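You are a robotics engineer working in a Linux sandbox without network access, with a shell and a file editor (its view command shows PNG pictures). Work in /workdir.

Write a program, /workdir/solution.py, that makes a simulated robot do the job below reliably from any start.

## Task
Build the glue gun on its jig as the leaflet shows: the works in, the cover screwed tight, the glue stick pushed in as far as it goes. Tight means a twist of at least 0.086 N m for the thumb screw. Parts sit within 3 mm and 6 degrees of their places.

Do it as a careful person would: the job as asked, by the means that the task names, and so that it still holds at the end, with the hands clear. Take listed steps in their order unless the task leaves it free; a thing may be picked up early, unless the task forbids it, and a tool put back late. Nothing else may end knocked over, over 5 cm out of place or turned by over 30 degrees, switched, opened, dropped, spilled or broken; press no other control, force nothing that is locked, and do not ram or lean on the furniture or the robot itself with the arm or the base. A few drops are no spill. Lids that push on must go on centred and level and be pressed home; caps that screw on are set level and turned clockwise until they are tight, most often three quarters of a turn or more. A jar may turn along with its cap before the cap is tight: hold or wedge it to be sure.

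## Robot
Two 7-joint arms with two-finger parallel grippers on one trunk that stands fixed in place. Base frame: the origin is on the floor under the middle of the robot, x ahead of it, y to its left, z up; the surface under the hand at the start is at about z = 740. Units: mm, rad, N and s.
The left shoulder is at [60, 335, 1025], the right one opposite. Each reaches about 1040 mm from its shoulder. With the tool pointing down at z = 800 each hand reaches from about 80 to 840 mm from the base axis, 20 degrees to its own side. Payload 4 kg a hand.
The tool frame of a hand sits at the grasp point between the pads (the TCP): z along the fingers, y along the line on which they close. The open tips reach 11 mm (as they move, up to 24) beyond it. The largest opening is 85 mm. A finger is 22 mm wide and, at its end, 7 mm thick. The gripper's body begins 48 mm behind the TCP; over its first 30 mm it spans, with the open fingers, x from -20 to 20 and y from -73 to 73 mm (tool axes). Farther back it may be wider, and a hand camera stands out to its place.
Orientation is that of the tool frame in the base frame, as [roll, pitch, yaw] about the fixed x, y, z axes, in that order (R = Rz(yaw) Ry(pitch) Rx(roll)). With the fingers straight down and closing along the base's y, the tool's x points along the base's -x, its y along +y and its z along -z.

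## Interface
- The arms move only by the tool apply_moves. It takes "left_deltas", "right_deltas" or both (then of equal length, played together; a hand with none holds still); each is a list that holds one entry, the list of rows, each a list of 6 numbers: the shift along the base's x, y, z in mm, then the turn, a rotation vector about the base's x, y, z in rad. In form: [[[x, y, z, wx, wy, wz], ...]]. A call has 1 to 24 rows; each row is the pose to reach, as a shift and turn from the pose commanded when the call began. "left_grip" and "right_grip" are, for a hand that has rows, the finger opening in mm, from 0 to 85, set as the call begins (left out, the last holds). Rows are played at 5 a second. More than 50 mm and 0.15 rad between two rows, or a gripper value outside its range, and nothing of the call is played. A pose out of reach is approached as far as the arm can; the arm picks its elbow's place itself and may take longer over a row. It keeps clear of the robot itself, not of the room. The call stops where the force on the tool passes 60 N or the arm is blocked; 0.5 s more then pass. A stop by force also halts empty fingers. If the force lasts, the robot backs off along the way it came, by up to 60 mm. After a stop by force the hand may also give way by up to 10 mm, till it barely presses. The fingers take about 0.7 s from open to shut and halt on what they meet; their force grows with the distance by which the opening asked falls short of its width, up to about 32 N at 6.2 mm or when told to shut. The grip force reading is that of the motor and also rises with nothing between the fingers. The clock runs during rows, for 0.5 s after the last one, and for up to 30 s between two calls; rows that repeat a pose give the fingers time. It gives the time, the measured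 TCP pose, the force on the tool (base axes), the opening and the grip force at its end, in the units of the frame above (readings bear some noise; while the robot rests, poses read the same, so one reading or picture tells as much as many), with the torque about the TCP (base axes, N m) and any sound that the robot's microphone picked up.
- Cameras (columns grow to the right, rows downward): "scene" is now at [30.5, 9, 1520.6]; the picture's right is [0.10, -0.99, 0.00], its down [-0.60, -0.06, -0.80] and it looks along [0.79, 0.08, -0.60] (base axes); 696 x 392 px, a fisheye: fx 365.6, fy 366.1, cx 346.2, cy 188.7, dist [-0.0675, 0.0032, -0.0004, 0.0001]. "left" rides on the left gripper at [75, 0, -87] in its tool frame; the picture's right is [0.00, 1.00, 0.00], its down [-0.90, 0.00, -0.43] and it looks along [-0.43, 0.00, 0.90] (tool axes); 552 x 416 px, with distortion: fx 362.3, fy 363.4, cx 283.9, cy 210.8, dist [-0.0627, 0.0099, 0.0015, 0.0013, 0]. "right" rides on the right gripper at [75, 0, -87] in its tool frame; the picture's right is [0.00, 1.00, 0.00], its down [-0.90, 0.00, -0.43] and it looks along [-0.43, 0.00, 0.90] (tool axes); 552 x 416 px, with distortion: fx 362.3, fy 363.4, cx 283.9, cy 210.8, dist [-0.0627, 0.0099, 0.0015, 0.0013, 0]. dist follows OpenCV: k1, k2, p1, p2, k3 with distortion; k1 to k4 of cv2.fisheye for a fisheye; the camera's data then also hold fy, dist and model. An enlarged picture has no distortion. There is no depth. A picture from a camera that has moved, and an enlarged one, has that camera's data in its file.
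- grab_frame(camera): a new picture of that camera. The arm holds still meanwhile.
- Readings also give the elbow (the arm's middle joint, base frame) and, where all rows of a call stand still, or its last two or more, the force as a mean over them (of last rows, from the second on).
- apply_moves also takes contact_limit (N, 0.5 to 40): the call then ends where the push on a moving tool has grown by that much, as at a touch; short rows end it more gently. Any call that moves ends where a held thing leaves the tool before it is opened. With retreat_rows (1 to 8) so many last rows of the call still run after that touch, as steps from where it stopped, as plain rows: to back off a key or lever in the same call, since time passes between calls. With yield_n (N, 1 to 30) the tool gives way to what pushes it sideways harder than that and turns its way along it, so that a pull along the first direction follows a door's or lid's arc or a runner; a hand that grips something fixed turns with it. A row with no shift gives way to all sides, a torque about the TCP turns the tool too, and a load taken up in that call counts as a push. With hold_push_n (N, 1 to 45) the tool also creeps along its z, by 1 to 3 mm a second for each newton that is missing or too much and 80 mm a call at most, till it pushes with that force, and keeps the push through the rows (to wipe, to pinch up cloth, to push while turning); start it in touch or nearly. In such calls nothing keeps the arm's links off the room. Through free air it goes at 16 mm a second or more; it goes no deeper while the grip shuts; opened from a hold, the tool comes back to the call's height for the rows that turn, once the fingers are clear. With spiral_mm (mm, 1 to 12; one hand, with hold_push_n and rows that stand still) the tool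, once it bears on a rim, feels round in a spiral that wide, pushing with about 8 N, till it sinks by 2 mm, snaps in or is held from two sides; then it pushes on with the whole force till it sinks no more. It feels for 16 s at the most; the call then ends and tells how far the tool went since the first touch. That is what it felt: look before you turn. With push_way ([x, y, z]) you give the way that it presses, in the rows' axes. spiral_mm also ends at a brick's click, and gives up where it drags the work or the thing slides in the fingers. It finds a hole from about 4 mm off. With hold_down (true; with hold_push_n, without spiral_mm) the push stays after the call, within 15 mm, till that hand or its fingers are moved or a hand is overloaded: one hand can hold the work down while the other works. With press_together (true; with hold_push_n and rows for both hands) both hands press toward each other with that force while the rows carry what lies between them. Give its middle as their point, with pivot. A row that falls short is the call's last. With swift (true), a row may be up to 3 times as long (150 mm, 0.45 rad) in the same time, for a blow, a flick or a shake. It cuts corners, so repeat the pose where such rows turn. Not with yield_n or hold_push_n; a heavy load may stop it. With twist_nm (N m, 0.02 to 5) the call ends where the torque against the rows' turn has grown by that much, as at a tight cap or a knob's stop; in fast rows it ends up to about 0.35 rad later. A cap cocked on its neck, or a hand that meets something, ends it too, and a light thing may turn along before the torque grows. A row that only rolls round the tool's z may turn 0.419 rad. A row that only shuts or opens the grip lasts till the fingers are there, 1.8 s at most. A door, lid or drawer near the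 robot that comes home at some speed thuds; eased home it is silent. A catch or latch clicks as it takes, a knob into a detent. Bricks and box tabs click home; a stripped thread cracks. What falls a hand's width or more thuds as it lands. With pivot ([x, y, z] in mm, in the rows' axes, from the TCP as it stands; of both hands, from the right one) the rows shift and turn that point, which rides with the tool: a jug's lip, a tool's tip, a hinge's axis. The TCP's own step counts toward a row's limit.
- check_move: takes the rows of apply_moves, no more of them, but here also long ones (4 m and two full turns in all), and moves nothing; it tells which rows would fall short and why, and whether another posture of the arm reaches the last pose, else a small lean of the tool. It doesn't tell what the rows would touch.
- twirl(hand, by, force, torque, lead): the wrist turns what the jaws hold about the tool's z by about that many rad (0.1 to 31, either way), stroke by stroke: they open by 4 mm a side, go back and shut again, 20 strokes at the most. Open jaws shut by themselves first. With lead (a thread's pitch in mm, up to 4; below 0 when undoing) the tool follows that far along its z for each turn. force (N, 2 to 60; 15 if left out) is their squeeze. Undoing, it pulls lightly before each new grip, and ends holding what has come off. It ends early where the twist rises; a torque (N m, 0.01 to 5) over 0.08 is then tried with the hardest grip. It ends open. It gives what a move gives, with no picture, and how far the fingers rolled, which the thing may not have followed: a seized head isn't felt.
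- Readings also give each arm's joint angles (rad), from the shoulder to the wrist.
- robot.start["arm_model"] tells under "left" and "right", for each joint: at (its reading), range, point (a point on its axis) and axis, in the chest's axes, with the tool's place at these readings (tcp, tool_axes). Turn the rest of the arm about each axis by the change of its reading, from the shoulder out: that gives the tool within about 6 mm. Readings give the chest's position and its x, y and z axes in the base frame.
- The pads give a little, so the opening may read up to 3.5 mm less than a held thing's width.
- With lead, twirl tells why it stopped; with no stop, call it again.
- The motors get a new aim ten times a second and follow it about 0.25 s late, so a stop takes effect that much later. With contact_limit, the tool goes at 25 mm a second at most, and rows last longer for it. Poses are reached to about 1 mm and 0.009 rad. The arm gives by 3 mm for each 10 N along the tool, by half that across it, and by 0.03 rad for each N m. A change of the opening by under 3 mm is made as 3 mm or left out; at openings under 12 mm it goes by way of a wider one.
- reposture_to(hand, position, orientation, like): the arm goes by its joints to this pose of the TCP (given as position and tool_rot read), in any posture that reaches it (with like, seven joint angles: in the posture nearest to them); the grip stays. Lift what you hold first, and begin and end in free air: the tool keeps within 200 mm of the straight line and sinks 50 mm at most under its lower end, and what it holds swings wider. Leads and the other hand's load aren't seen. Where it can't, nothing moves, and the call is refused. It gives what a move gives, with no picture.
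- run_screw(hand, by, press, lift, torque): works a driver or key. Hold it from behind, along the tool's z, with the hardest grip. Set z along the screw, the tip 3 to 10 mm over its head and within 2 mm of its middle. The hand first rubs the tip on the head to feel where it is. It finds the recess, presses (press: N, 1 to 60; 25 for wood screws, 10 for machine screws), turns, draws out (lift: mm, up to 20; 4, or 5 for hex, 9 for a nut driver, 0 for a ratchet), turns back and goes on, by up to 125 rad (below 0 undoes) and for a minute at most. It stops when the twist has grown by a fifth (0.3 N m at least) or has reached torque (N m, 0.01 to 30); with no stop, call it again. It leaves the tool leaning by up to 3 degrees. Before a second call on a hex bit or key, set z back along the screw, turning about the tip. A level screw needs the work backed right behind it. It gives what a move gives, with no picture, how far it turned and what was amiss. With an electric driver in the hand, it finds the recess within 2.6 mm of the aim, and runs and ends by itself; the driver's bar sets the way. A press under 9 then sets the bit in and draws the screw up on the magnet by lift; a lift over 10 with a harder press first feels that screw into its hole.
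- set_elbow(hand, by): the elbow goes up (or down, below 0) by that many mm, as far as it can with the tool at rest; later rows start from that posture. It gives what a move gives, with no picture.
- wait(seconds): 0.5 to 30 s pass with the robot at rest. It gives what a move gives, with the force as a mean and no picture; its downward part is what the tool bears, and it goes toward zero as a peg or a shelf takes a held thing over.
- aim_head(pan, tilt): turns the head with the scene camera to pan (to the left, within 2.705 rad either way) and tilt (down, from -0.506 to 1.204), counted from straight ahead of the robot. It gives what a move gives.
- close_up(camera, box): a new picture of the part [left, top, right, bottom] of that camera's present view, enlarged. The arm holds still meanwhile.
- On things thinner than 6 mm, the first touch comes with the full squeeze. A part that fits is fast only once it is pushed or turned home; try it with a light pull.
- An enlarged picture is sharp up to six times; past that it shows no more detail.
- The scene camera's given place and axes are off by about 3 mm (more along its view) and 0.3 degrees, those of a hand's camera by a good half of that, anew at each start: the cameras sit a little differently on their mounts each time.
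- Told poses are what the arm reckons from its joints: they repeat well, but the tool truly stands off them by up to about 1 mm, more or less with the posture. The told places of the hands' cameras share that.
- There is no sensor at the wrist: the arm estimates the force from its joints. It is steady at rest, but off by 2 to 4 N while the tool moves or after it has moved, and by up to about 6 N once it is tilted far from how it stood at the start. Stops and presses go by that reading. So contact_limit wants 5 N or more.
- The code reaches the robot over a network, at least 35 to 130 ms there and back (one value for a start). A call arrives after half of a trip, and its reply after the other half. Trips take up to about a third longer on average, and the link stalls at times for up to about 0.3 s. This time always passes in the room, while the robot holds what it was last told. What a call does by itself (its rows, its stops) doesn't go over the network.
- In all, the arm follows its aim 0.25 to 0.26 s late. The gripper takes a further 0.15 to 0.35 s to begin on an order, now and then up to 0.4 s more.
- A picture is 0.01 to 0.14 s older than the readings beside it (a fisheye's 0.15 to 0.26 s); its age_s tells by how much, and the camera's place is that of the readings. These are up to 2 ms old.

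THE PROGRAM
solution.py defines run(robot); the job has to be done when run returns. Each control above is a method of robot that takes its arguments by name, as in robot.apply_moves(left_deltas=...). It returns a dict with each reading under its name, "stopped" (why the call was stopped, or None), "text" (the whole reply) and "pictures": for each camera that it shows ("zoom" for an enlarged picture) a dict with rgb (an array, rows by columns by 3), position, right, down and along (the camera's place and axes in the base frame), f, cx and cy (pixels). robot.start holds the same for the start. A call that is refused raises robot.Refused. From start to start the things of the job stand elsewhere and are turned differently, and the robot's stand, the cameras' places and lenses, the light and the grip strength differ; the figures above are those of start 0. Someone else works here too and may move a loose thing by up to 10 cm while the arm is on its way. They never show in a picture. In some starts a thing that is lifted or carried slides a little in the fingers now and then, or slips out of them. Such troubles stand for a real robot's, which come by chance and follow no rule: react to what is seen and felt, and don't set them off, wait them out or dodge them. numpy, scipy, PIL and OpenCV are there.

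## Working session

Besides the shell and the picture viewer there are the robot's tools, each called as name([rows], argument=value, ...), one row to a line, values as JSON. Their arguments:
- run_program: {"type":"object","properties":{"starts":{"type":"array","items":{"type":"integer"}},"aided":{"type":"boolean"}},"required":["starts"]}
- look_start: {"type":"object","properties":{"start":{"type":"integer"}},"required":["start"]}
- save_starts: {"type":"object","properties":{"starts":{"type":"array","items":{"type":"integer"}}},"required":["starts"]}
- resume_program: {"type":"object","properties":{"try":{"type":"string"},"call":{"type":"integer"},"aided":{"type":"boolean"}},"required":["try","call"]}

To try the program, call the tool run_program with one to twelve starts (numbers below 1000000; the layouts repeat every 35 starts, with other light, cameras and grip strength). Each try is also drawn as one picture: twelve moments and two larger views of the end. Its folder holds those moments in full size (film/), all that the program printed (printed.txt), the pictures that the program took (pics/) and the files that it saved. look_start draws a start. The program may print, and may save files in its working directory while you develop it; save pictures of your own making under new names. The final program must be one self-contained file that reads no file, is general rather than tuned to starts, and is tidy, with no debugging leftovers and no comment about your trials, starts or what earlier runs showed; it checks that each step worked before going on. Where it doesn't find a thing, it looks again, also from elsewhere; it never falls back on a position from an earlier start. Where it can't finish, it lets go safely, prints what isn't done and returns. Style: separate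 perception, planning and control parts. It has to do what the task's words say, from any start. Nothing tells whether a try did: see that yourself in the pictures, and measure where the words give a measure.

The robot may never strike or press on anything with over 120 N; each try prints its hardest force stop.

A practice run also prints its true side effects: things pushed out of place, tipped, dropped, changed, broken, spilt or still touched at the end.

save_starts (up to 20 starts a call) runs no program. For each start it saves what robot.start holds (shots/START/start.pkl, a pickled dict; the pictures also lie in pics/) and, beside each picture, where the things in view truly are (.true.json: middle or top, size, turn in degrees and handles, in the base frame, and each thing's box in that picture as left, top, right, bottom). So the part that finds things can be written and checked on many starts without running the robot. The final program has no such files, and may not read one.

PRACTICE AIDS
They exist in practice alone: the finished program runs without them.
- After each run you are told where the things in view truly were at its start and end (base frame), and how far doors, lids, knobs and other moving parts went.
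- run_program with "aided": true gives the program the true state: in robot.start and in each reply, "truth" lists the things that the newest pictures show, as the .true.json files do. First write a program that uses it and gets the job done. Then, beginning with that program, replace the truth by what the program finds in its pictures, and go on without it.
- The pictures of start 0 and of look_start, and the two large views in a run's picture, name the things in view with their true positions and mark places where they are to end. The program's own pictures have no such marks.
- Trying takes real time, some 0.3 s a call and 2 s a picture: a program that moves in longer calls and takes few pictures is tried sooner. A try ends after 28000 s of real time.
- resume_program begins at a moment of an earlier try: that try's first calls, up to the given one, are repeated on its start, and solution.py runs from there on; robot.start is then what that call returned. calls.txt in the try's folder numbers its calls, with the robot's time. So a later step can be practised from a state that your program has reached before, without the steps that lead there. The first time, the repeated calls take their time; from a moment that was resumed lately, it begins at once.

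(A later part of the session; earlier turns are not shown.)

```bash
cd /workdir && cat src/60_control* && cat dev/dbg.py && cat dev/lib.py && cat dev/build.sh dev/resume.sh
```

```text
# ======================================================================================
# Control: the cameras and the arms
# ======================================================================================

TOUCHED = "row's line"
HOME_JOINTS = [-0.6, 0.1, -0.3, 1.8, 0.0, 1.3, 2.3]


class Camera:
    def __init__(self, robot, name):
        self.robot, self.name = robot, name
        self.lens = robot.start["pictures"][name]
        self.size = np.array(self.lens["rgb"].shape[1::-1])
        self.correction, self.gain = np.eye(4), np.ones(3)

    def pixel_of(self, point, T):
        """Where a point lies in the plain picture when the camera stands at T, and its scale."""
        lens, local = self.lens, apply(inverse(T), point)
        ray = local[:2] / max(local[2], 1.0)
        radius = np.linalg.norm(ray) + 1e-9
        if lens["model"] == "fisheye":
            angle = np.arctan(radius)
            ray *= angle / radius * np.polyval([*lens["dist"][::-1], 1], angle ** 2)
        else:
            ray *= np.polyval([*lens["dist"][1::-1], 1], min(radius, 1) ** 2)
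        place = ray * (lens["f"], lens["fy"]) + (lens["cx"], lens["cy"])
        return place, lens["f"] / np.linalg.norm(local)

    def close_up(self, centre, radius, T, aspect):
        place, scale = self.pixel_of(centre, T)
        half = np.minimum(max(34, radius * scale) * np.array([aspect, 1]), self.size / 2 - 1)
        place = np.clip(place, half, self.size - 1 - half)
        frame = [int(value) for value in np.r_[place - half, place + half].round()]
        return self.robot.close_up(camera=self.name, box=frame)["pictures"]["zoom"]


class Head(Camera):
    def __init__(self, robot):
        super().__init__(robot, "scene")
        robot.aim_head(pan=0.0, tilt=0.85)
        self.pose = camera_pose(robot.grab_frame(camera="scene")["pictures"]["scene"])
        spot = np.array([400, 0, TABLE])
        self.gain = white_balance(self.look(spot, 400), spot, (50, 300))

    def look(self, centre, radius):
        return View(self.close_up(centre, radius, self.pose, 1.0), self.correction, self.gain)


class Arm(Camera):
    """An arm with its gripper and camera. aim is the pose that the robot was last told."""

    def __init__(self, robot, side):
        super().__init__(robot, side)
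        self.side = side
        self.read(robot.start)
        self.aim, self.samples = self.pose, 6
        self.mount = inverse(self.pose) @ camera_pose(self.lens)
        self.home = hand_pose((380, 430 * SIGNS[side], 1040), 65 * SIGNS[side])
        self.load = np.zeros((0, 3))
        self.height_errors = [0.5]

    def read(self, reply):
        turned = Rotation.from_euler("xyz", reply[self.side + "_tool_rot"]).as_matrix()
        self.pose = pose(turned, reply[self.side + "_position"])
        self.width = reply[self.side + "_width"]
        self.force = np.array(reply[self.side + "_wrist_force"])
        _, shoulder, _, _, _, wrist, roll = np.degrees(reply[self.side + "_joint angles"])
        self.roll, self.twisted = -SIGNS[self.side] * roll, min(shoulder, wrist) < -5
        return reply["stopped"]

    def play(self, rows, grip=None, **options):
        options[self.side + "_deltas"] = [np.asarray(rows, float).tolist()]
        if grip is not None:
            options[self.side + "_grip"] = float(min(grip, 85))
        return self.read(self.robot.apply_moves(**options))

    def follow(self, poses, grip=None, free=False, **options):
        """Pass through the poses; returns why the robot stopped short, if it did."""
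        for first in range(0, len(poses), 22):
            part, before = poses[first:first + 22], self.aim
            stopped = self.play([difference(T, before) for T in part], grip, **options)
            self.aim = part[-1]
            (distance, angle), push = gap(self.pose, self.aim), np.linalg.norm(self.force)
            if stopped and TOUCHED in stopped:
                passed = [T for A, B in zip([before, *part], part) for T in line(A, B, 0.1)]
                self.aim = min(passed, key=lambda T: np.hypot(*gap(T, self.pose)))
                self.samples = min(self.samples, 4)
                return stopped
            if stopped or max(distance, 2 * angle) > (4 if free else 10 + 1.5 * push):
                self.aim, self.samples = self.pose, 1
                return stopped
        if free:
            self.samples = min(self.samples + 1, 12)
            self.aim = nudged(self.aim, difference(self.pose, self.aim) / self.samples)
        return None

    def move(self, goal, step=20.0, **options):
        """Go straight to the goal."""
        return self.follow(line(self.aim, goal, step) + [goal], **options)

    def feel(self, poses, force):
        """Pass through the poses until something pushes back; returns whether it did.

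        A stop that leaves no push behind was a jolt in the arm's own joints.
        """
        while True:
            before = self.pose[:3, 3]
            stopped = self.follow(poses, contact_limit=force)
            if not stopped or TOUCHED not in stopped:
                return bool(stopped)
            way = self.pose[:3, 3] - before
            if np.linalg.norm(way) < 2 or self.force @ unit(way) < -3.5:
                return True
            poses = poses[np.argmin([gap(T, self.aim)[0] for T in poses]):]

    def touch(self, goal, force, step=3.0):
        """Go straight towards the goal until something pushes back; returns whether it did."""
        return self.feel(line(self.aim, goal, step), force)

    def withdraw(self):
        """Draw the fingers back along the pads, then up."""
        back = backed(self.aim, 12)
        self.follow(line(self.aim, back, 4) + line(back, moved(back, 25 * Z), 9))

    def untwist(self):
        """Rise into free air and go home by the joints, into the posture that the plans assume."""
        aloft = np.r_[(self.aim + self.home)[:2, 3] / 2, self.home[2, 3]]
        self.move(moved(self.aim, 30 * Z))
        self.move(moved(self.aim, aloft - self.aim[:3, 3]) @ turn(Z, self.roll / 5), 40)
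        angles = Rotation.from_matrix(self.home[:3, :3]).as_euler("xyz")
        with suppress(self.robot.Refused):
            self.read(self.robot.reposture_to(hand=self.side, position=self.home[:3, 3].tolist(),
                                              orientation=angles.tolist(), like=HOME_JOINTS))
            self.aim, self.samples = self.pose, 1

    def travel(self, goal, ground, grip=None):
        """Go to the goal over everything on the table; returns whether the hand got there."""
        for _ in range(3):
            if self.twisted:
                self.untwist()
            outline = np.vstack([*hand_skin(0, 85), self.load])
            route = plan_route(self.side, self.roll, self.aim, goal, outline, ground)
            if self.follow(route, grip, free=True):
                return False
            distance, angle = gap(self.pose, goal)
            if distance < 4 and angle < 2:
                return True
        return False

    def bear_down(self, force):
        """Keep pushing down with a force until the hand is moved again."""
        self.play(np.zeros((8, 6)), hold_push_n=force, push_way=[0, 0, -1], hold_down=True)
        self.aim, self.samples = self.pose, 1

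    def jaws(self, width):
        self.play([np.zeros(6)], width)
        return self.width

    def look(self, centre, radius):
        picture = self.close_up(centre, radius, self.pose @ self.mount, self.size[0] / self.size[1])
        view = View(picture, self.pose @ self.correction @ inverse(self.pose), self.gain)
        view.blockers = [(finger_shape(round(self.width)), self.pose, 0.5)]
        return view

    def calibrate(self):
        """Learn the camera's colour cast and its true place; returns how well that went."""
        spot = np.r_[self.pose[:2, 3], TABLE]
        self.gain = self.gain * white_balance(self.look(spot, 80), spot, (50, 50))
        self.correction, views, widths = np.eye(4), [], []
        for width in (44, 22):
            widths.append(self.jaws(width))
            view = self.look(apply(self.pose, 12 * Z), width / 2 + 8)
            view.pose, view.blockers = inverse(self.pose) @ view.pose, []
            views.append(view)
        self.correction, share = mount_error(widths, views)
        return share


# ---- development hooks ----
import time, pickle, traceback, resource, base64, zlib
np.set_printoptions(precision=1, suppress=True, linewidth=200)
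cv2.setNumThreads(1)
LOG = open("log.txt", "w"); REC = open("rec.pkl", "wb"); CLOCK = [0.0, 0]; PICS = []; JOB = []; T0 = time.time(); RESUME = None; LAST = None
def d6(A, B): return difference(A, B) * [1, 1, 1, 57.3, 57.3, 57.3]
def fmt(x):
    if isinstance(x, (tuple, list)): return "(" + " ".join(map(fmt, x)) + ")"
    return "%.2f" % x if isinstance(x, (float, np.floating)) else str(x)
def log(*a): print("%4d c%d" % tuple(CLOCK), *map(fmt, a), file=LOG, flush=True)
def note(view, items, tag):
    im = (np.clip(view.light * 1.3, 0, 1) ** (1 / 2.2) * 255).astype(np.uint8)
    for shape, T in items:
        t = Trace(view, shape, T)
        for u, o in zip(view.project(t.points), t.outline): cv2.circle(im, (int(u[0] * 16), int(u[1] * 16)), 12, (255, 0, 255) if o else (0, 255, 255), -1, cv2.LINE_AA, 4)
    cv2.putText(im, "%d %s" % (len(PICS), tag), (5, 20), 0, .7, (255, 0, 0), 2); cv2.imwrite("n%03d.jpg" % len(PICS), im[..., ::-1]); PICS.append(tag); return "n%d" % (len(PICS) - 1)
def hook(owner, name):
    def deco(f):
        orig = owner[name] if isinstance(owner, dict) else getattr(owner, name)
        g = lambda *a, **k: f(orig, *a, **k)
        if isinstance(owner, dict): owner[name] = g
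        else: setattr(owner, name, g)
    return deco
def snap(w): return {n: (t.pose, t.sure, t.placed, list(t.guesses)) for n, t in w.things.items()}, [sh.solids[0].corners for sh, _ in w.clutter]
def record(what, views, **k):
    pickle.dump(dict(what=what, call=CLOCK[1], side=JOB[0].bench.arm.side, world=snap(JOB[0].world), views=[dict(jpg=v.jpg, gain=v.gain, pose=v.pose, focal=v.focal, middle=v.middle, hand=getattr(v, "hand", None)) for v in views], **k), REC); REC.flush()
@hook(View, "__init__")
def _(f, s, picture, correction, gain): f(s, picture, correction, gain); s.jpg, s.gain = cv2.imencode(".jpg", picture["rgb"], [cv2.IMWRITE_JPEG_QUALITY, 98, cv2.IMWRITE_JPEG_SAMPLING_FACTOR, cv2.IMWRITE_JPEG_SAMPLING_FACTOR_444])[1], gain
@hook(Arm, "look")
def _(f, s, *a): v = f(s, *a); v.hand = s.pose, s.width; return v
class Spy:
    def __init__(self, robot): self._r = robot
    def __getattr__(self, n):
        f = getattr(self._r, n)
        if not callable(f) or n == "Refused": return f
        def g(**k):
            CLOCK[1] += 1; r = f(**k); CLOCK[0] = r.get("time", CLOCK[0])
            extra = [l for l in r["text"].split("\n") if l and not l.startswith(("left", "right", "time", "chest", "head", "stopped")) and n == "apply_moves"]
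            extra = [l for l in extra if "so far" not in l]
            if r.get("stopped") and ("contact_limit" not in k or "row's line" not in r["stopped"]) or any("sound" in l or "heard" in l for l in extra): log("   !", n, str(r.get("stopped"))[:110], [l[:110] for l in extra])
            for side in SIGNS:
                if side + "_deltas" in k: TORQ.append((r[side + "_ft_torque"][2], r[side + "_grasp_force"]))
                if side + "_deltas" in k or k.get("hand") == side: print(CLOCK[1], side, *r[side + "_position"], *r[side + "_tool_rot"], *r[side + "_elbow"], *r[side + "_joint angles"], file=TRC, flush=True)
            return r
        return g
TORQ = []
TRC = open("trace.txt", "w")
G = globals()
@hook(G, "measure_part")
def _(f, w, p, views):
    record("part", views, name=p.name); before = p.centre; T = f(w, p, views); P = p.pose if T is None else T
    log("  measure", p.name, "ok" if T is not None else "NOTFOUND", p.quality, "at", apply(P, p.shape.centre), "moved", apply(P, p.shape.centre) - before, "up", P[2, :3].round(2).tolist(), [note(v, [(p.shape, P)], p.name) for v in views]); return T
@hook(G, "measure_held")
def _(f, p, hand, view, doubt):
    record("held", [view], name=p.name, doubt=doubt); T = f(p, hand, view, doubt); d = d6(inverse(hand) @ T, inverse(hand) @ p.pose); log("  held", p.quality, d, note(view, [(p.shape, T)], "held " + p.name)); return T
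@hook(G, "remeasure_anchor")
def _(f, w, a, point, views):
    record("anchor", views, name=a.name, point=point); P = a.pose; r = f(w, a, point, views); log("  anchor", a.name, a.quality, d6(a.pose, P)[[0, 1, 5]], "rise", r, note(views[0], [(a.shape, a.pose)], "anchor") if a.quality[0] < .5 else ""); return r
@hook(G, "sightings")
def _(f, w, parts, views): record("find", views, names=[p.name for p in parts]); return f(w, parts, views)
@hook(G, "find_parts")
def _(f, w, parts, batches):
    f(w, parts, batches); sc = lambda T: int(next(s for s, _, P in find_parts.found if P is T))
    log("find_parts", [(p.name, p.centre.round(), [sc(T) for T in p.guesses[:3]]) for p in parts if p.pose is not None], *(["MISSING", p.name] for p in parts if p.pose is None))
@hook(G, "find_large")
def _(f, t, *a): f(t, *a); log("find_large", t.name, [apply(T, t.shape.centre).round() for T in t.guesses] or "MISSING")
@hook(G, "plan_scoop")
def _(f, *a): p = f(*a); log(" SCOOP", p and (p.side, p.width, p.cost)); return p
@hook(G, "plan_transfer")
def _(f, kind, *a):
    t = time.process_time(); p = f(kind, *a); tl = lambda T: int(np.degrees(np.arccos(min(1, -(T @ p.grasp)[2, 2]))))
    if p is None: record("noplan", [], name=kind.name, T=a[0], goal=a[1].poses)
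    log(" plan", kind.name, p and (p.side, p.width, "final" if p.final else "stage", p.cost, tl(p.start), tl(p.end)) or "NONE", "%.1fs" % (time.process_time() - t)); return p
@hook(G, "plan_strokes")
def _(f, *a): p = f(*a); log(" strokes", p and (p.side, p.sweep, p.tilt)); return p
@hook(G, "knurl_phase")
def _(f, view, top): record("knurl", [view], top=top); note(view, [], "knurl"); return f(view, top)
@hook(G, "alike")
def _(f, a, b): r = f(a, b); log("  alike", r, np.linalg.norm(a), np.linalg.norm(b), "n%d" % (len(PICS) - 1)); return r
@hook(Handler, "pick")
def _(f, s, part, tr):
    part.quality = None; r = f(s, part, tr); log(" pick" if r else " PICK FAILED", part.quality, "width", s.arm.width, "" if r else s.arm.last); return r
@hook(Arm, "jaws")
def _(f, s, w):
    r = f(s, w)
    if w == 0: s.last = r
    return r
Arm.last = None
@hook(Handler, "stroke")
def _(f, s, *a):
    TORQ.clear(); r = f(s, *a)
    if not r: log("  STROKE FAILED", s.arm.last, s.arm.width)
    if a[2] == 50: log("  twist", s.arm.side, [tuple(round(float(x), 3) for x in q) for q in TORQ])
    return r
@hook(Handler, "lower")
def _(f, s, T, b):
    h = f(s, T, b); log("  lower", h, "xy", d6(s.arm.pose, s.hand_for(T))[[0, 1, 3, 4, 5]], "F", s.arm.force); return h
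@hook(Handler, "lay_down")
def _(f, s): log(" LAY DOWN", s.arm.width); return f(s)
TRACE = [False]
@hook(Arm, "follow")
def _(f, s, poses, *a, **k):
    r = f(s, poses, *a, **k)
    if TRACE[0] and not k.get("free"): log("    at", apply(inverse(JOB[0].gun), s.pose[:3, 3]), "F", s.force, "stop" if r else "")
    return r
for _n in ("press", "drive", "swing", "thread"):
    @hook(Handler, _n)
    def _(f, s, *a, _n=_n): log(" " + _n); TRACE[0] = True; r = f(s, *a); TRACE[0] = False; return r
@hook(Arm, "feel")
def _(f, s, poses, force):
    c = CLOCK[1]; r = f(s, poses, force)
    if CLOCK[1] - c > int(np.ceil(len(poses) / 22)): log("   feel again", CLOCK[1] - c, r, s.force)
    return r
@hook(Search, "__init__")
def _(f, s, sight, play): f(s, sight, play); s.u = unit(sight * (1, 1, 0)); s.n = 0; s.el = np.degrees(np.arccos(unit(sight)[2]))
@hook(Search, "next_aim")
def _(f, s):
    a = f(s); s.n += 1
    if s.n > 1: log("  peck", s.n, "toward camera %.1f aside %.1f" % (a @ s.u, a @ np.cross(Z, s.u)), "ray", s.el)
    return a
@hook(Arm, "bear_down")
def _(f, s, force): p = s.pose; f(s, force); log("  bear down", s.side, d6(s.pose, p), "F", s.force, "tilt", np.degrees(np.arccos(-s.pose[2, 2])))
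@hook(Job, "error")
def _(f, s, p, place):
    e = f(s, p, place); key = (CLOCK[1], p.name)
    if np.linalg.norm(e[0]) < (160 if p.name == "stick" else 25) and key != getattr(s, "key", None): s.key = key; log("  error", p.name, e, getattr(p, "heights", ""))
    return e
@hook(Arm, "travel")
def _(f, s, goal, *a):
    r = f(s, goal, *a)
    if not r: log("  TRAVEL SHORT", s.side, d6(s.pose, goal), "goal", goal[:3, 3], np.array(posture(s.side, goal)), "roll", s.roll)
    return r
@hook(Arm, "calibrate")
def _(f, s): r = f(s); log("calibrate", s.side, r, d6(s.correction, np.eye(4)), s.gain); return r
@hook(Job, "trouble_with")
def _(f, s, action):
    r = f(s, action)
    if r:
        log("TROUBLE", "".join(traceback.format_exception(r))[-600:] if not isinstance(r, Stuck) else r)
        if not RETRY: raise r
    return r
RETRY = True
def slim(c): return {k: (dict(v, rgb=None) if k == "lens" else v) for k, v in c.__dict__.items() if k != "robot"}
@hook(Job, "steps")
def _(f, s):
    steps = list(f(s)); names = [n for n, _ in steps]
    for name, step in steps[names.index(RESUME["name"]) + 1 if RESUME else 0:names.index(LAST) + 1 if LAST else None]:
        def g(name=name, step=step):
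            log("==", name); step(); b = s.bench
            pickle.dump(dict(name=name, clock=list(CLOCK), world=snap(s.world), arms={k: slim(a) for k, a in b.arms.items()}, head=slim(b.head), side=b.arm.side), open("state%d.pkl" % CLOCK[1], "wb"))
        yield name, g
def revive(cls, d, robot): o = cls.__new__(cls); o.__dict__.update(d); o.robot = robot; return o
def make_job(robot):
    if not RESUME: return Job(robot)
    job = Job.__new__(Job); b = job.bench = Bench.__new__(Bench); b.robot, b.world = robot, World(); CLOCK[:] = RESUME["clock"]
    b.arms = {k: revive(Arm, d, robot) for k, d in RESUME["arms"].items()}; b.arm, b.head = b.arms[RESUME["side"]], revive(Head, RESUME["head"], robot)
    for n, v in RESUME["world"][0].items(): t = b.world[n]; t.pose, t.sure, t.placed, t.guesses = v
    b.world.clutter = [(Shape([Solid(*np.split(c, 2), 0.0, "table")], (), 1000), np.eye(4)) for c in RESUME["world"][1]]
    job.world, job.hands = b.world, Handler(b); return job
def run(robot):
    job = make_job(Spy(robot)); JOB.append(job)
    try: G.get("experiment", Job.run)(job)
    except Exception: print(traceback.format_exc()[-300:])
    log("== end"); print("t %d calls %d real %d cpu %d MB %d" % (*CLOCK, time.time() - T0, time.process_time(), resource.getrusage(0).ru_maxrss / 1024))
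import glob,pickle,sys,time,os
for _f in sorted(glob.glob('/workdir/src/*.py')): exec(compile(open(_f).read(),_f,'exec'))
sys.path.insert(0,"/workdir/dev"); import vz
np.set_printoptions(precision=3,suppress=True,linewidth=160)
def toolpose(p): return pose(Rotation.from_euler('xyz',p['rpy']).as_matrix(),p['tcp'])
def rgb(view): return (np.clip(view.light,0,1)**(1/2.2)*255).astype(np.uint8)
def drawv(view,items,scale=1,others=()):
    im=cv2.resize(rgb(view),None,fx=scale,fy=scale,interpolation=cv2.INTER_CUBIC)
    for shape,T in items:
        t=Trace(view,shape,T,others)
        for u,o in zip((view.project(t.points)+.5)*scale-.5,t.outline): cv2.circle(im,(int(u[0]*16),int(u[1]*16)),12,(255,0,255) if o else (0,255,255),-1,cv2.LINE_AA,4)
    return im
TN = {"sleeve": "red stick sleeve", "carriage": "white feed carriage", "guide": "black stick guide", "heater": "heater", "pilot light": "pilot light module", "switch": "power switch",
      "trigger": "glue gun trigger", "cell": "battery cell", "screw": "thumb screw", "stick": "long glue stick", "charging module": "charging module", "housing": "glue gun housing", "cover": "glue gun cover"}
def mkview(r,gain=1):
    P=r['pose']; v=View(dict(right=P[:3,0],down=P[:3,1],along=P[:3,2],position=P[:3,3],f=r['focal'],cx=r['middle'][0],cy=r['middle'][1],rgb=cv2.imdecode(r['png'],1)),np.eye(4),gain)
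    if r['cam']!='scene' and r['tag']!='cal': v.blockers=[(finger_shape(round(r['width'])),r['hand'],.5)]
    v.tag,v.cam,v.centre=r['tag'],r['cam'],r.get('centre'); return v
def datafiles(): return {int(f.split('_start')[1].split('/')[0]):f for f in sorted(glob.glob('/workdir/runs/*/data.pkl'))}
def load(s):
    d=pickle.load(open(datafiles()[s],'rb'))
    if s==19:
        from_=pickle.load(open('/workdir/data/fix19.pkl','rb'))
        for r in d['views']:
            if r['cam']=='left' and r['tag']!='cal': r['pose']=r['hand']@from_@inverse(r['hand'])@r['pose']
    g={}; w=mkview(d['views'][0]); g['scene']=white_balance(w,np.array([400,0,740.]),(50,300))
    for cam in SIGNS: g[cam]=np.array(TABLE_TONE)/np.median(mkview([r for r in d['views'] if r['cam']==cam and r['tag']=='cal'][1]).light[20:200,230:320].reshape(-1,3),0)
    return [mkview(r,g[r['cam']]) for r in d['views']],d['truth']
def d6(A, B): return difference(A, B) * [1, 1, 1, 57.3, 57.3, 57.3]
def records(run):
    f=open('/workdir/runs/%s/rec.pkl'%run,'rb')
    while True:
        try: yield pickle.load(f)
        except (EOFError,pickle.UnpicklingError): return
def world_of(snap):
    w=World()
    for n,v in snap[0].items(): t=w[n]; t.pose,t.sure,t.placed=v[:3]; t.guesses=[g for g in v[3] if np.shape(g)==(4,4)]
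    w.clutter=[(Shape([Solid(*np.split(c,2),0.0,"table")],(),1000),np.eye(4)) for c in snap[1]]; return w
def views_in(r):
    out=[]
    for d in r['views']:
        P=d['pose']; v=View(dict(right=P[:3,0],down=P[:3,1],along=P[:3,2],position=P[:3,3],f=d['focal'],cx=d['middle'][0],cy=d['middle'][1],rgb=cv2.imdecode(d['jpg'],1)),np.eye(4),d['gain'])
        v.hand=d['hand']
        if v.hand: v.blockers=[(finger_shape(round(v.hand[1])),v.hand[0],.5)]
        out.append(v)
    return out
import json
def picview(run,n,gain=1):
    d=json.load(open('/workdir/runs/%s/pics/%03d_zoom.json'%(run,n))); d['rgb']=cv2.imread('/workdir/runs/%s/pics/%03d_zoom.png'%(run,n))[...,::-1]
    return View(d,np.eye(4),gain)
def wide_of(run):
    n=int(sorted(glob.glob('/workdir/runs/%s/pics/*_scene.png'%run))[1].split('/')[-1][:3])
    g=white_balance(picview(run,n+1),np.array([400,0,740.]),(50,300)); return picview(run,n+2,g)
#!/bin/bash
# usage: build.sh [extra files appended]; without extras the '# DBG' lines are dropped
cd /workdir
python - "$@" <<'P'
import sys,glob
text="\n\n\n".join(open(f).read().strip("\n") for f in sorted(glob.glob("src/*.py")))+"\n"
if len(sys.argv)==1: text="".join(l for l in text.splitlines(True) if not l.endswith("# DBG\n"))
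open("solution.py","w").write(text+"".join(open(f).read() for f in sys.argv[1:]))
P
python -m py_compile solution.py && wc -l solution.py
#!/bin/bash
# usage: resume.sh run call [extra files]
cd /workdir; python -c "
import sys,zlib,base64
print('RESUME = pickle.loads(zlib.decompress(base64.b64decode(%r)))' % base64.b64encode(zlib.compress(open('runs/$1/state$2.pkl','rb').read())))" > tmp/resume.py
shift; shift; dev/build.sh dev/dbg.py tmp/resume.py "$@"
```

```bash
cd /workdir && cat src/20_models*
```

```text
# ======================================================================================
# Models. The gun's frame: x to the rear, y away from the handle, z up from the jig
# ======================================================================================

TABLE, JIG_TOP, BOARD_TOP, RACK_TOP = 740.0, 752.0, 748.0, 16.0
FLOOR, WALL_TOP, BOSS_TOP, COVER_TOP, BORE = 4.9, 14.8, 25.5, 29.6, 14.9
OUTLINE = np.array([(-84, -14), (-58, -22), (-36, -22), (-20, -42), (22, -42), (42, -150),
                    (48, -156), (80, -150), (83, -143), (64, -36), (72, -20), (72, 14), (64, 22),
                    (-58, 22), (-84, 14)], float)
PIECES = ([0, 1, 2, 13, 14], [13, 2, 9, 10, 11, 12], [2, 3, 4, 9], [4, 5, 6, 7, 8, 9])
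BOSSES = ((-26, -21.5), (28, 13.5), (62.4, -141.6))
PIN = (-4, -31)
PEGS = ((-48.5, -27), (77, -13), (24, -85), (79, -91), (64.5, -158), (-38.5, 27), (41, 27))
JIG_MIDDLE, JIG_HOLD, LEAFLET_LEAN = (-8, -62, 0), (-106, -40, 0), 29.0
HEAD, PITCH, THREAD, LET_GO = 9.0, 0.7, 4.7, 7.5
STICK_OUT, REAR_WALL, GUIDE_MOUTH, STICK_HOME = 86.0, 72.0, 62.0, -43.0
RACK_HOLES, CRADLE = ((-75, -95), (-30, -95), (15, -95)), (0, 111, 15.5)
# x, y, turn, length, width, height of the side ribs, height of the end ribs
POCKETS = {"heater": (-60, 0, 0, 37, 21.2, 11.3, 7.1),
           "sleeve": (-27.5, 0, 0, 19, 19, 10.3, 10.3),
           "carriage": (4, 0, 0, 17, 23, 10.3, 10.3),
           "guide": (54, 0, 0, 23, 19, 10.3, 10.3),
           "pilot light": (23.5, -21, 0, 12, 12, 10.3, 10.3),
           "switch": (47, -24, 0, 19, 13, 10.3, 10.3),
           "cell": (50, -74, 10.5, 19, 66, 13.9, 13.9),
           "charging module": (58.8, -121.6, 10.5, 21, 11, 10.3, 10.3)}


def block(length, width, height, colour, radius):
    return box((-length / 2, length / 2), (-width / 2, width / 2), (-height / 2, height / 2),
               colour, radius)


def label(x, y, length, width, degrees=0.0):
    corners = np.array([(-1, -1, 0), (1, -1, 0), (1, 1, 0), (-1, 1, 0)]) * (length, width, 0) / 2
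    return Mark(apply(shift(x, y) @ turn(Z, degrees), corners), Z)


def housing_shape():
    solids = [prism(OUTLINE[piece], 0, 4.3, "yellow") for piece in PIECES]
    walls = [(OUTLINE[i], OUTLINE[(i + 1) % 15]) for i in range(15) if i not in (3, 10, 14)]
    walls += [(OUTLINE[10], (72, -5)), ((72, 5), OUTLINE[11]),
              (OUTLINE[14], (-84, 8)), ((-84, -8), OUTLINE[0])]
    for start, end in walls:
        dx, dy = np.subtract(end, start)
        frame = shift(*start) @ turn(Z, np.degrees(np.arctan2(dy, dx)))
        solids.append(box((0, np.hypot(dx, dy)), (0, 2.3), (3, WALL_TOP), "yellow", 0.45, frame))
    for x, y, degrees, length, width, sides, ends in POCKETS.values():
        frame, a, b = shift(x, y) @ turn(Z, degrees), length / 2, width / 2
        for xs, ys, top in (((-a, a), (b, b + 2), sides), ((-a, a), (-b - 2, -b), sides),
                            ((a, a + 2), (-b - 2, b + 2), ends),
                            ((-a - 2, -a), (-b - 2, b + 2), ends)):
            solids.append(box(xs, ys, (3, top), "yellow", 0.45, frame))
    solids += [rod((x, y, 1), (x, y, BOSS_TOP), 9.2, "yellow") for x, y in BOSSES]
    solids += [rod((*PIN, 1), (*PIN, 23.9), 5.1, "yellow"),
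               rod((*PIN, 23.9), (*PIN, 24.7), 5.1, "yellow", end_diameter=3.6)]
    return Shape(solids, [hole((x, y, BOSS_TOP), Z, 4.2) for x, y in BOSSES], 2.0)


def jig_shape():
    return Shape([box((-123, 107), (-172, 48), (-12, 0), "slate", 2.2)]
                 + [rod((x, y, 0), (x, y, 8), 10, "steel", sides=12) for x, y in PEGS], (), 6.0)


def cover_shape():
    marks = [hole((x, y, 0), Z, 5.3) for x, y in BOSSES]
    marks += [hole((23.5, -21, 0), Z, 8.7), label(47, -24, 10.8, 10.8), label(-10, 4, 40, 13),
              label(52.5, -87.1, 24, 66, 10.5)]
    marks += [label(-70 + 6 * i, 0, 2, 16, -15) for i in range(5)]
    solids = [prism(OUTLINE[piece], WALL_TOP - COVER_TOP, 0, "yellow", 1.0) for piece in PIECES]
    return Shape(solids, marks, 2.0)


def left_board_shape():
    return Shape([box((-80, 80), (-110, 110), (-8, 0), "wood", 0.5),
                  rod((45, -30.5, -1), (45, -30.5, 6), 4.6, "wood", sides=8),
                  *(box((x - 2, x + 2), (-80, -30), (-1, 8), "wood") for x in (-11.5, 11.5))],
                 (), 3.0)


def right_board_shape():
    solids = [box((-100, 100), (-125, 125), (-8, 0), "wood", 0.5),
              box((-92, 32), (-108, -82), (-1, RACK_TOP), "wood", 0.3)]
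    for x in (-45, 45):
        solids.append(box((x - 5, x + 5), (100, 122), (-1, 12), "wood", 0.3))
        solids += [box((x - 5, x + 5), (y - 2.2, y + 2.2), (0, 16), "wood", 0.3)
                   for y in (105.2, 116.8)]
    return Shape(solids, [hole((x, y, RACK_TOP), Z, 5.5) for x, y in RACK_HOLES], 2.0)


def leaflet_shape():
    return Shape([box((0, 3), (-210, 210), (1.5, 301), "white", 0, turn(Y, LEAFLET_LEAN))], (), 6.0)


def bored_block_shape(length, width, colour):
    return Shape([block(length, width, 20, colour, 1.5)],
                 [hole(X * s * length / 2, X * s, 12) for s in (1, -1)], 1.0)


def heater_shape():
    return Shape([block(36, 20, 20, "steel", 3), rod(-17 * X, -32 * X, 14, "black"),
                  rod(-32 * X, -40 * X, 14, "black", end_diameter=8.8),
                  rod(-40 * X, -51 * X, 8.4, "brass", end_diameter=2.4)], (), 1.2)


def pilot_shape():
    return Shape([block(11, 11, 19, "grey", 1), rod(8 * Z, 16 * Z, 5, "green", sides=16),
                  rod(16 * Z, 17 * Z, 5, "green", end_diameter=3, sides=16)], (), 1.0)


def switch_shape():
    return Shape([block(18, 12, 14, "black", 1),
                  box((-3.5, 3.5), (-3.5, 3.5), (5, 21), "red", 0.7)], (), 1.0)


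def trigger_shape():
    lever = ([(-3, 0), (4, -26.5), (17, -20), (4, -2)],
             [(4, -26.5), (-1.5, -44), (4, -50), (13.5, -46), (17, -20)])
    return Shape([rod(-9 * Z, 9 * Z, 13, "black")] + [prism(o, -7, 7, "black", 0.8) for o in lever],
                 [hole(9 * s * Z, s * Z, 5.8) for s in (1, -1)], 1.2)


def cell_shape():
    return Shape([rod(-32.5 * Y, 32.5 * Y, 18, "blue", 0.6)],
                 [hole(32.5 * s * Y, s * Y, 12) for s in (1, -1)], 1.5)


def screw_shape():
    return Shape([rod(-4.5 * Z, 4.5 * Z, 16, "brass", 1.2),
                  rod(-18.5 * Z, -4 * Z, 3.8, "brass", 0.8, sides=16)], (), 1.0)


# Two opposite faces: frame's y runs from one to the other; patch is their half size in x and z.
Grip = namedtuple("Grip", "frame width patch")


def block_grips(length, width, height, radius):
    a, b, c = np.array([length, width, height]) / 2 - radius
    return [Grip(np.eye(4), width, (a, c)), Grip(turn(Z, 90), length, (b, c)),
            Grip(turn(X, 90), height, (a, b))]


def turns(axis, count):
    return [turn(axis, 360 * i / count) for i in range(count)]


def combined(first, second):
    return [A @ B for A in first for B in second]


class Kind:
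    """A sort of thing.

    symmetries are the turns that leave it the same; rests are the directions in its frame
    that point up when it lies on a flat top; a round thing has an axis.
    """

    def __init__(self, name, shape, symmetries=(np.eye(4),), rests=(Z,), grips=(), axis=None):
        self.name, self.shape, self.grips, self.axis = name, shape, grips, axis
        self.symmetries = np.array(symmetries)
        self.rests = [tipped(unit(up), Z) for up in rests]

    def resting(self, T, height):
        """T raised or lowered until the part stands on a top at that height."""
        return moved(T, (height - self.shape.bottom(T)) * Z)

    def nearest(self, T, goal):
        """The pose that looks like T and is turned least from the goal."""
        poses = T @ self.symmetries
        T = poses[np.argmax((poses[:, :3, :3] * goal[:3, :3]).sum((1, 2)))]
        if self.axis is None:
            return T
        return T @ pose(rot(self.axis * (rot_vector(T[:3, :3].T @ goal[:3, :3]) @ self.axis)))

    def rolled(self, T):
        """The pose that looks like T in which a round thing has a level direction across it."""
        if self.axis is None or abs(T[2, :3] @ self.axis) > 0.98:
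            return T
        return T @ tipped(np.roll(self.axis, 1), unit(np.cross(T[2, :3], self.axis)))


def block_kind(name, shape, size, radius):
    return Kind(name, shape, combined(turns(X, 2), turns(Z, 2)), (Z, X, Y),
                block_grips(*size, radius))


def make_kinds():
    return {kind.name: kind for kind in (
        Kind("jig", jig_shape()),
        Kind("housing", housing_shape()),
        Kind("leaflet", leaflet_shape()),
        Kind("left board", left_board_shape()),
        Kind("right board", right_board_shape()),
        block_kind("sleeve", bored_block_shape(18, 18, "red"), (18, 18, 20), 1.5),
        Kind("heater", heater_shape(), turns(X, 4), [Z], block_grips(36, 20, 20, 3)[:1]),
        block_kind("guide", bored_block_shape(22, 18, "black"), (22, 18, 20), 1.5),
        block_kind("carriage", bored_block_shape(16, 22, "white"), (16, 22, 20), 1.5),
        Kind("pilot light", pilot_shape(), turns(Z, 4), (Z, X), block_grips(11, 11, 19, 1)[:1]),
        Kind("switch", switch_shape(), turns(Z, 2), (Z, X, Y),
             block_grips(18, 12, 14, 1)[:2]
             + [Grip(shift(z=14) @ turn(Z, a), 7, (2.8, 6.3)) for a in (0, 90)]),
        Kind("trigger", trigger_shape(), [np.eye(4)],
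             ((-0.015, 0.05, 1), (-0.015, 0.05, -1), (0.993, 0.113, 0), (-0.9, -0.44, 0)),
             [Grip(turn(Z, -72), 12.4, (1.5, 9)), Grip(turn(X, 90), 18, (5, 5)),
              Grip(turn(Z, 6.5) @ shift(-0.8, -21.8), 56.6, (1.5, 7))]),
        block_kind("charging module", Shape([block(20, 10, 18, "green", 1)], (), 1.0),
                   (20, 10, 18), 1),
        Kind("cell", cell_shape(), combined(turns(Y, 24), turns(Z, 2)), (Z, Y),
             [Grip(turn(Z, 90), 18, (20, 1.5)), Grip(np.eye(4), 65, (6, 6))], Y),
        Kind("cover", cover_shape(), [np.eye(4)], [Z],
             [Grip(shift(45.5, -55, -7.4) @ turn(Z, 100.3), 42.5, (9, 7))]),
        Kind("screw", screw_shape(), turns(Z, 24), (Z, -Z, X),
             [Grip(np.eye(4), 16, (1.5, 3.4)), Grip(shift(z=-12), 3.8, (0.5, 6))], Z),
        Kind("stick", Shape([rod(-75 * X, 75 * X, 7, "white", 0.7)], (), 1.5),
             combined(turns(X, 24), turns(Z, 2)), [Z], [Grip(shift(64), 7, (10, 1))], X))}


KINDS = make_kinds()
LEVER = Kind("lever", KINDS["trigger"].shape,
             grips=[Grip(shift(6, -43) @ turn(Z, 77.5), 15, (3, 6))])
FIXTURES = ("jig", "housing", "leaflet", "left board", "right board")
LARGE = (*FIXTURES, "cover")
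FLOORS = (BOARD_TOP + RACK_TOP, BOARD_TOP + 12, JIG_TOP + FLOOR, JIG_TOP, BOARD_TOP, TABLE)
WORKS = ("sleeve", "heater", "guide", "carriage", "pilot light", "switch", "trigger",
         "charging module", "cell")

# How a part goes in: the heights over its seat below which it is in, below which it has caught
# the opening, and at which it is free; how far off it may be to go in, and to be caught.
Entry = namedtuple("Entry", "inside caught free play catch")
ENTRIES = {**dict.fromkeys(WORKS, Entry(3.0, 5.0, 8.0, 0.9, 1.5)),
           "heater": Entry(1.7, 5.5, 9.0, 0.9, 1.7), "trigger": Entry(2.2, 13.0, 22.0, 1.0, 1.6),
           "cover": Entry(1.1, 5.3, 10.0, 0.5, 1.3), "screw": Entry(0.5, 5.4, 9.0, 0.7, 2.1)}


def seat_of(name):
    """Where one of the works belongs, in the gun's frame."""
    x, y, degrees = POCKETS[name][:3] if name in POCKETS else (*PIN, 0)
    return KINDS[name].resting(shift(x, y) @ turn(Z, degrees), FLOOR)


def screw_at(boss, rise):
    """The pose, in the gun's frame, of a screw whose head is rise above the cover."""
    return shift(*boss, COVER_TOP + rise + HEAD / 2)


def stick_at(tip, droop=0.0):
    """The pose, in the gun's frame, of the stick when its tip has come to that x."""
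    return shift(GUIDE_MOUTH, 0, BORE) @ turn(Y, droop) @ shift(tip + 75 - GUIDE_MOUTH)


def tip_depth(width):
    """How far the finger tips reach beyond the TCP at an opening."""
    return np.sqrt(57.5 ** 2 - (width / 2 - 5.6) ** 2) - 32.55


def pad_shape(width):
    """The two finger pads in the tool's frame."""
    angle = np.linspace(0, np.pi / 2, 6)
    corner = np.c_[6 + 5 * np.cos(angle), 5 * np.sin(angle) - 5]
    outline = np.vstack([[(-11, -37.5), (11, -37.5)], corner, corner[::-1] * (-1, 1)])
    frame = shift(z=tip_depth(width)) @ turn(X, 90)
    return Shape([prism(outline, y, y + 6.58, "black", 0, frame)
                  for y in (width / 2, -width / 2 - 6.58)], (), 1.0)


def finger_boxes(width, opening):
    """Boxes (x, y and z ranges) that the fingers sweep between two openings, tips first."""
    tip = tip_depth(width)
    return [((-side, side), sorted((s * width / 2, s * (opening / 2 + out))),
             (tip - back, tip - front))
            for side, out, front, back in ((11, 6.6, 0, 37.5), (7.5, 11.3, 5.5, 40),
                                           (7.5, 12.8, 8.5, 40), (14, 22, 33, 62), (20, 32, 43, 75))
            for s in (1, -1)]


@lru_cache(maxsize=None)
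def finger_shape(width):
    return Shape([box(*sides, "black") for sides in finger_boxes(width, width)], (), 1000)


BODY_BOXES = [((-20, 20), (-73, 73), (-85, -48)), ((-45, 45), (-45, 45), (-150, -62)),
              ((45, 105), (-22, 22), (-125, -72)), ((-55, 55), (-55, 55), (-360, -150))]
```

```bash
cd /workdir && grep -n -i sleeve runs/053_start85/log.txt | cut -c1-220 | head -60
```

```text
9:  57 c50 find_parts ((sleeve [629. 208. 758.] (107)) (heater [734. 189. 758.] (119 36 31)) (guide [649. 105. 758.] (98 13 11)) (carriage [721.  60. 748.] (64 18 15)) (pilot light [573. 213. 761.] (52 20 16)) (switch [5
10:  57 c50 == the sleeve
11: 108 c54   measure sleeve ok (0.65 1.00 False) at [629.4 207.3 758.5] moved [ 0.8 -0.9  0.5] up (0.00 -0.00 1.00) (n0 n1)
12: 108 c54  plan sleeve (left 18 final 1.69 9 10) 1.0s
44: 184 c107   measure sleeve ok (0.74 1.20 False) at [689.8 -51.5 766.9] moved [0.5 0.7 0.1] up (-0.00 0.00 -1.00) (n4 n5)
45: 184 c107   error sleeve ([ 0.2  0.3 -0. ] [ 0. -0.  1.]) 
168: 817 c400   measure sleeve ok (0.64 1.14 False) at [689.2 -51.9 766.8] moved [-1.6  0.5 -0.1] up (0.00 -0.00 1.00) (n65 n66)
169: 817 c400   error sleeve ([ 0.1  0.2 -0.1] [0.  0.  0.9]) 
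216:1024 c501   measure sleeve ok (0.62 0.88 False) at [690.2 -51.3 766.7] moved [-0.9  0.9 -0.1] up (0.00 0.00 1.00) (n91 n92)
217:1024 c501   error sleeve ([ 0.2  0.3 -0.2] [ -0.    0.  -88.7]) 
218:1024 c501  plan sleeve NONE 1.8s
219:1024 c501  plan sleeve NONE 3.4s
222:1035 c505   measure sleeve ok (0.63 0.85 False) at [690.4 -51.2 766.7] moved [ 0.1  0.1 -0. ] up (0.00 0.00 1.00) (n93 n94)
223:1035 c505   error sleeve ([ 0.2  0.3 -0.2] [  0.    0.  -88.8]) 
224:1035 c505  plan sleeve NONE 2.0s
225:1035 c505  plan sleeve NONE 3.9s
231:1045 c538 find_parts ((sleeve [690. -51. 767.] (56)) (stick [ 744. -325.  768.] (271 50 40)) (screw 1 [ 584. -215.  752.] (72 8 8)) (screw 2 [ 471. -342.  748.] (68 8 8)) (screw 3 [ 703. -202.  752.] (60 8 8)))
233:1074 c542   measure sleeve ok (0.64 0.85 False) at [690.3 -51.4 766.8] moved [ 0.1  0.1 -0.1] up (0.00 -0.00 1.00) (n95 n96)
234:1074 c542   error sleeve ([ 0.1  0.3 -0.1] [  0.    0.  -88.8]) 
235:1074 c542  plan sleeve NONE 1.9s
236:1074 c542  plan sleeve NONE 3.5s
239:1085 c546   measure sleeve ok (0.65 0.94 False) at [690.1 -51.3 767. ] moved [-0.2  0.1  0.1] up (0.00 0.00 1.00) (n97 n98)
240:1085 c546   error sleeve ([0.1 0.2 0.1] [  0.    0.  -88.5]) 
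241:1085 c546  plan sleeve NONE 2.0s
242:1085 c546  plan sleeve NONE 4.1s
248:1095 c579 find_parts ((sleeve [690. -52. 767.] (56)) (stick [ 744. -325.  768.] (271 48 43)) (screw 1 [ 584. -215.  752.] (71 8 8)) (screw 2 [ 471. -342.  748.] (68 8 8)) (screw 3 [ 703. -203.  752.] (60 8 8)))
250:1123 c583   measure sleeve ok (0.66 0.85 False) at [690.5 -51.5 766.9] moved [ 0.3  0.  -0. ] up (0.00 0.00 1.00) (n99 n100)
251:1123 c583   error sleeve ([ 0.1  0.3 -0. ] [  0.    0.  -88.7]) 
252:1123 c583  plan sleeve NONE 2.4s
253:1123 c583  plan sleeve NONE 4.8s
256:1137 c587   measure sleeve ok (0.66 0.94 False) at [690.5 -51.3 767. ] moved [0.  0.2 0.1] up (0.00 -0.00 1.00) (n101 n102)
257:1137 c587   error sleeve ([0.1 0.2 0.1] [  0.    0.  -88.5]) 
258:1137 c587  plan sleeve NONE 1.7s
259:1137 c587  plan sleeve NONE 3.2s
265:1146 c620 find_parts ((sleeve [690. -52. 767.] (56)) (stick [ 744. -325.  768.] (271 50 39)) (screw 1 [ 584. -215.  752.] (71 9 8)) (screw 2 [ 471. -342.  748.] (68 9 8)) (screw 3 [ 703. -203.  752.] (61 9 8)))
267:1174 c624   measure sleeve ok (0.66 0.85 False) at [690.2 -51.2 766.9] moved [-0.   0.3 -0. ] up (0.00 0.00 1.00) (n103 n104)
268:1174 c624   error sleeve ([ 0.1  0.3 -0. ] [ -0.    0.  -88.9]) 
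269:1174 c624  plan sleeve NONE 1.5s
270:1174 c624  plan sleeve NONE 3.0s
273:1184 c628   measure sleeve ok (0.65 0.93 False) at [690.4 -51.3 767. ] moved [ 0.2 -0.   0.2] up (0.00 0.00 1.00) (n105 n106)
274:1184 c628   error sleeve ([0.1 0.2 0.1] [  0.    0.  -88.5]) 
275:1184 c628  plan sleeve NONE 1.5s
276:1184 c628  plan sleeve NONE 3.2s
282:1193 c661 find_parts ((sleeve [690. -52. 767.] (56)) (stick [ 744. -325.  768.] (271 49 43)) (screw 1 [ 584. -215.  752.] (71 9 8)) (screw 2 [ 471. -342.  748.] (68 9 8)) (screw 3 [ 703. -202.  752.] (60 9 8)))
284:1221 c665   measure sleeve ok (0.65 0.85 False) at [690.4 -51.3 766.8] moved [ 0.2  0.2 -0.1] up (0.00 0.00 1.00) (n107 n108)
285:1221 c665   error sleeve ([ 0.1  0.3 -0.1] [ -0.    0.  -88.9]) 
286:1221 c665  plan sleeve NONE 1.5s
287:1221 c665  plan sleeve NONE 2.9s
290:1233 c669   measure sleeve ok (0.64 0.93 False) at [690.3 -51.2 767. ] moved [-0.2  0.1  0.2] up (0.00 0.00 1.00) (n109 n110)
291:1233 c669   error sleeve ([0.  0.2 0.1] [  0.    0.  -88.5]) 
292:1233 c669  plan sleeve NONE 1.6s
293:1233 c669  plan sleeve NONE 3.1s
299:1241 c702 find_parts ((sleeve [691. -52. 766.] (56)) (stick [ 744. -325.  768.] (271 52 49)) (screw 1 [ 584. -215.  752.] (71 8 8)) (screw 2 [ 471. -342.  748.] (68 8 8)) (screw 3 [ 703. -203.  752.] (60 8 8)))
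301:1270 c706   measure sleeve ok (0.65 0.85 False) at [690.4 -51.5 766.9] moved [-0.8  0.1  1. ] up (0.00 0.00 1.00) (n111 n112)
302:1270 c706   error sleeve ([0.1 0.3 0. ] [ -0.    0.  -88.9]) 
303:1270 c706  plan sleeve NONE 2.2s
304:1270 c706  plan sleeve NONE 4.5s
307:1283 c710   measure sleeve ok (0.65 0.93 False) at [690.2 -51.3 767.1] moved [-0.2  0.2  0.2] up (0.00 0.00 1.00) (n113 n114)
308:1283 c710   error sleeve ([0.  0.2 0.2] [ -0.    0.  -88.3]) 
309:1283 c710  plan sleeve NONE 2.5s
```

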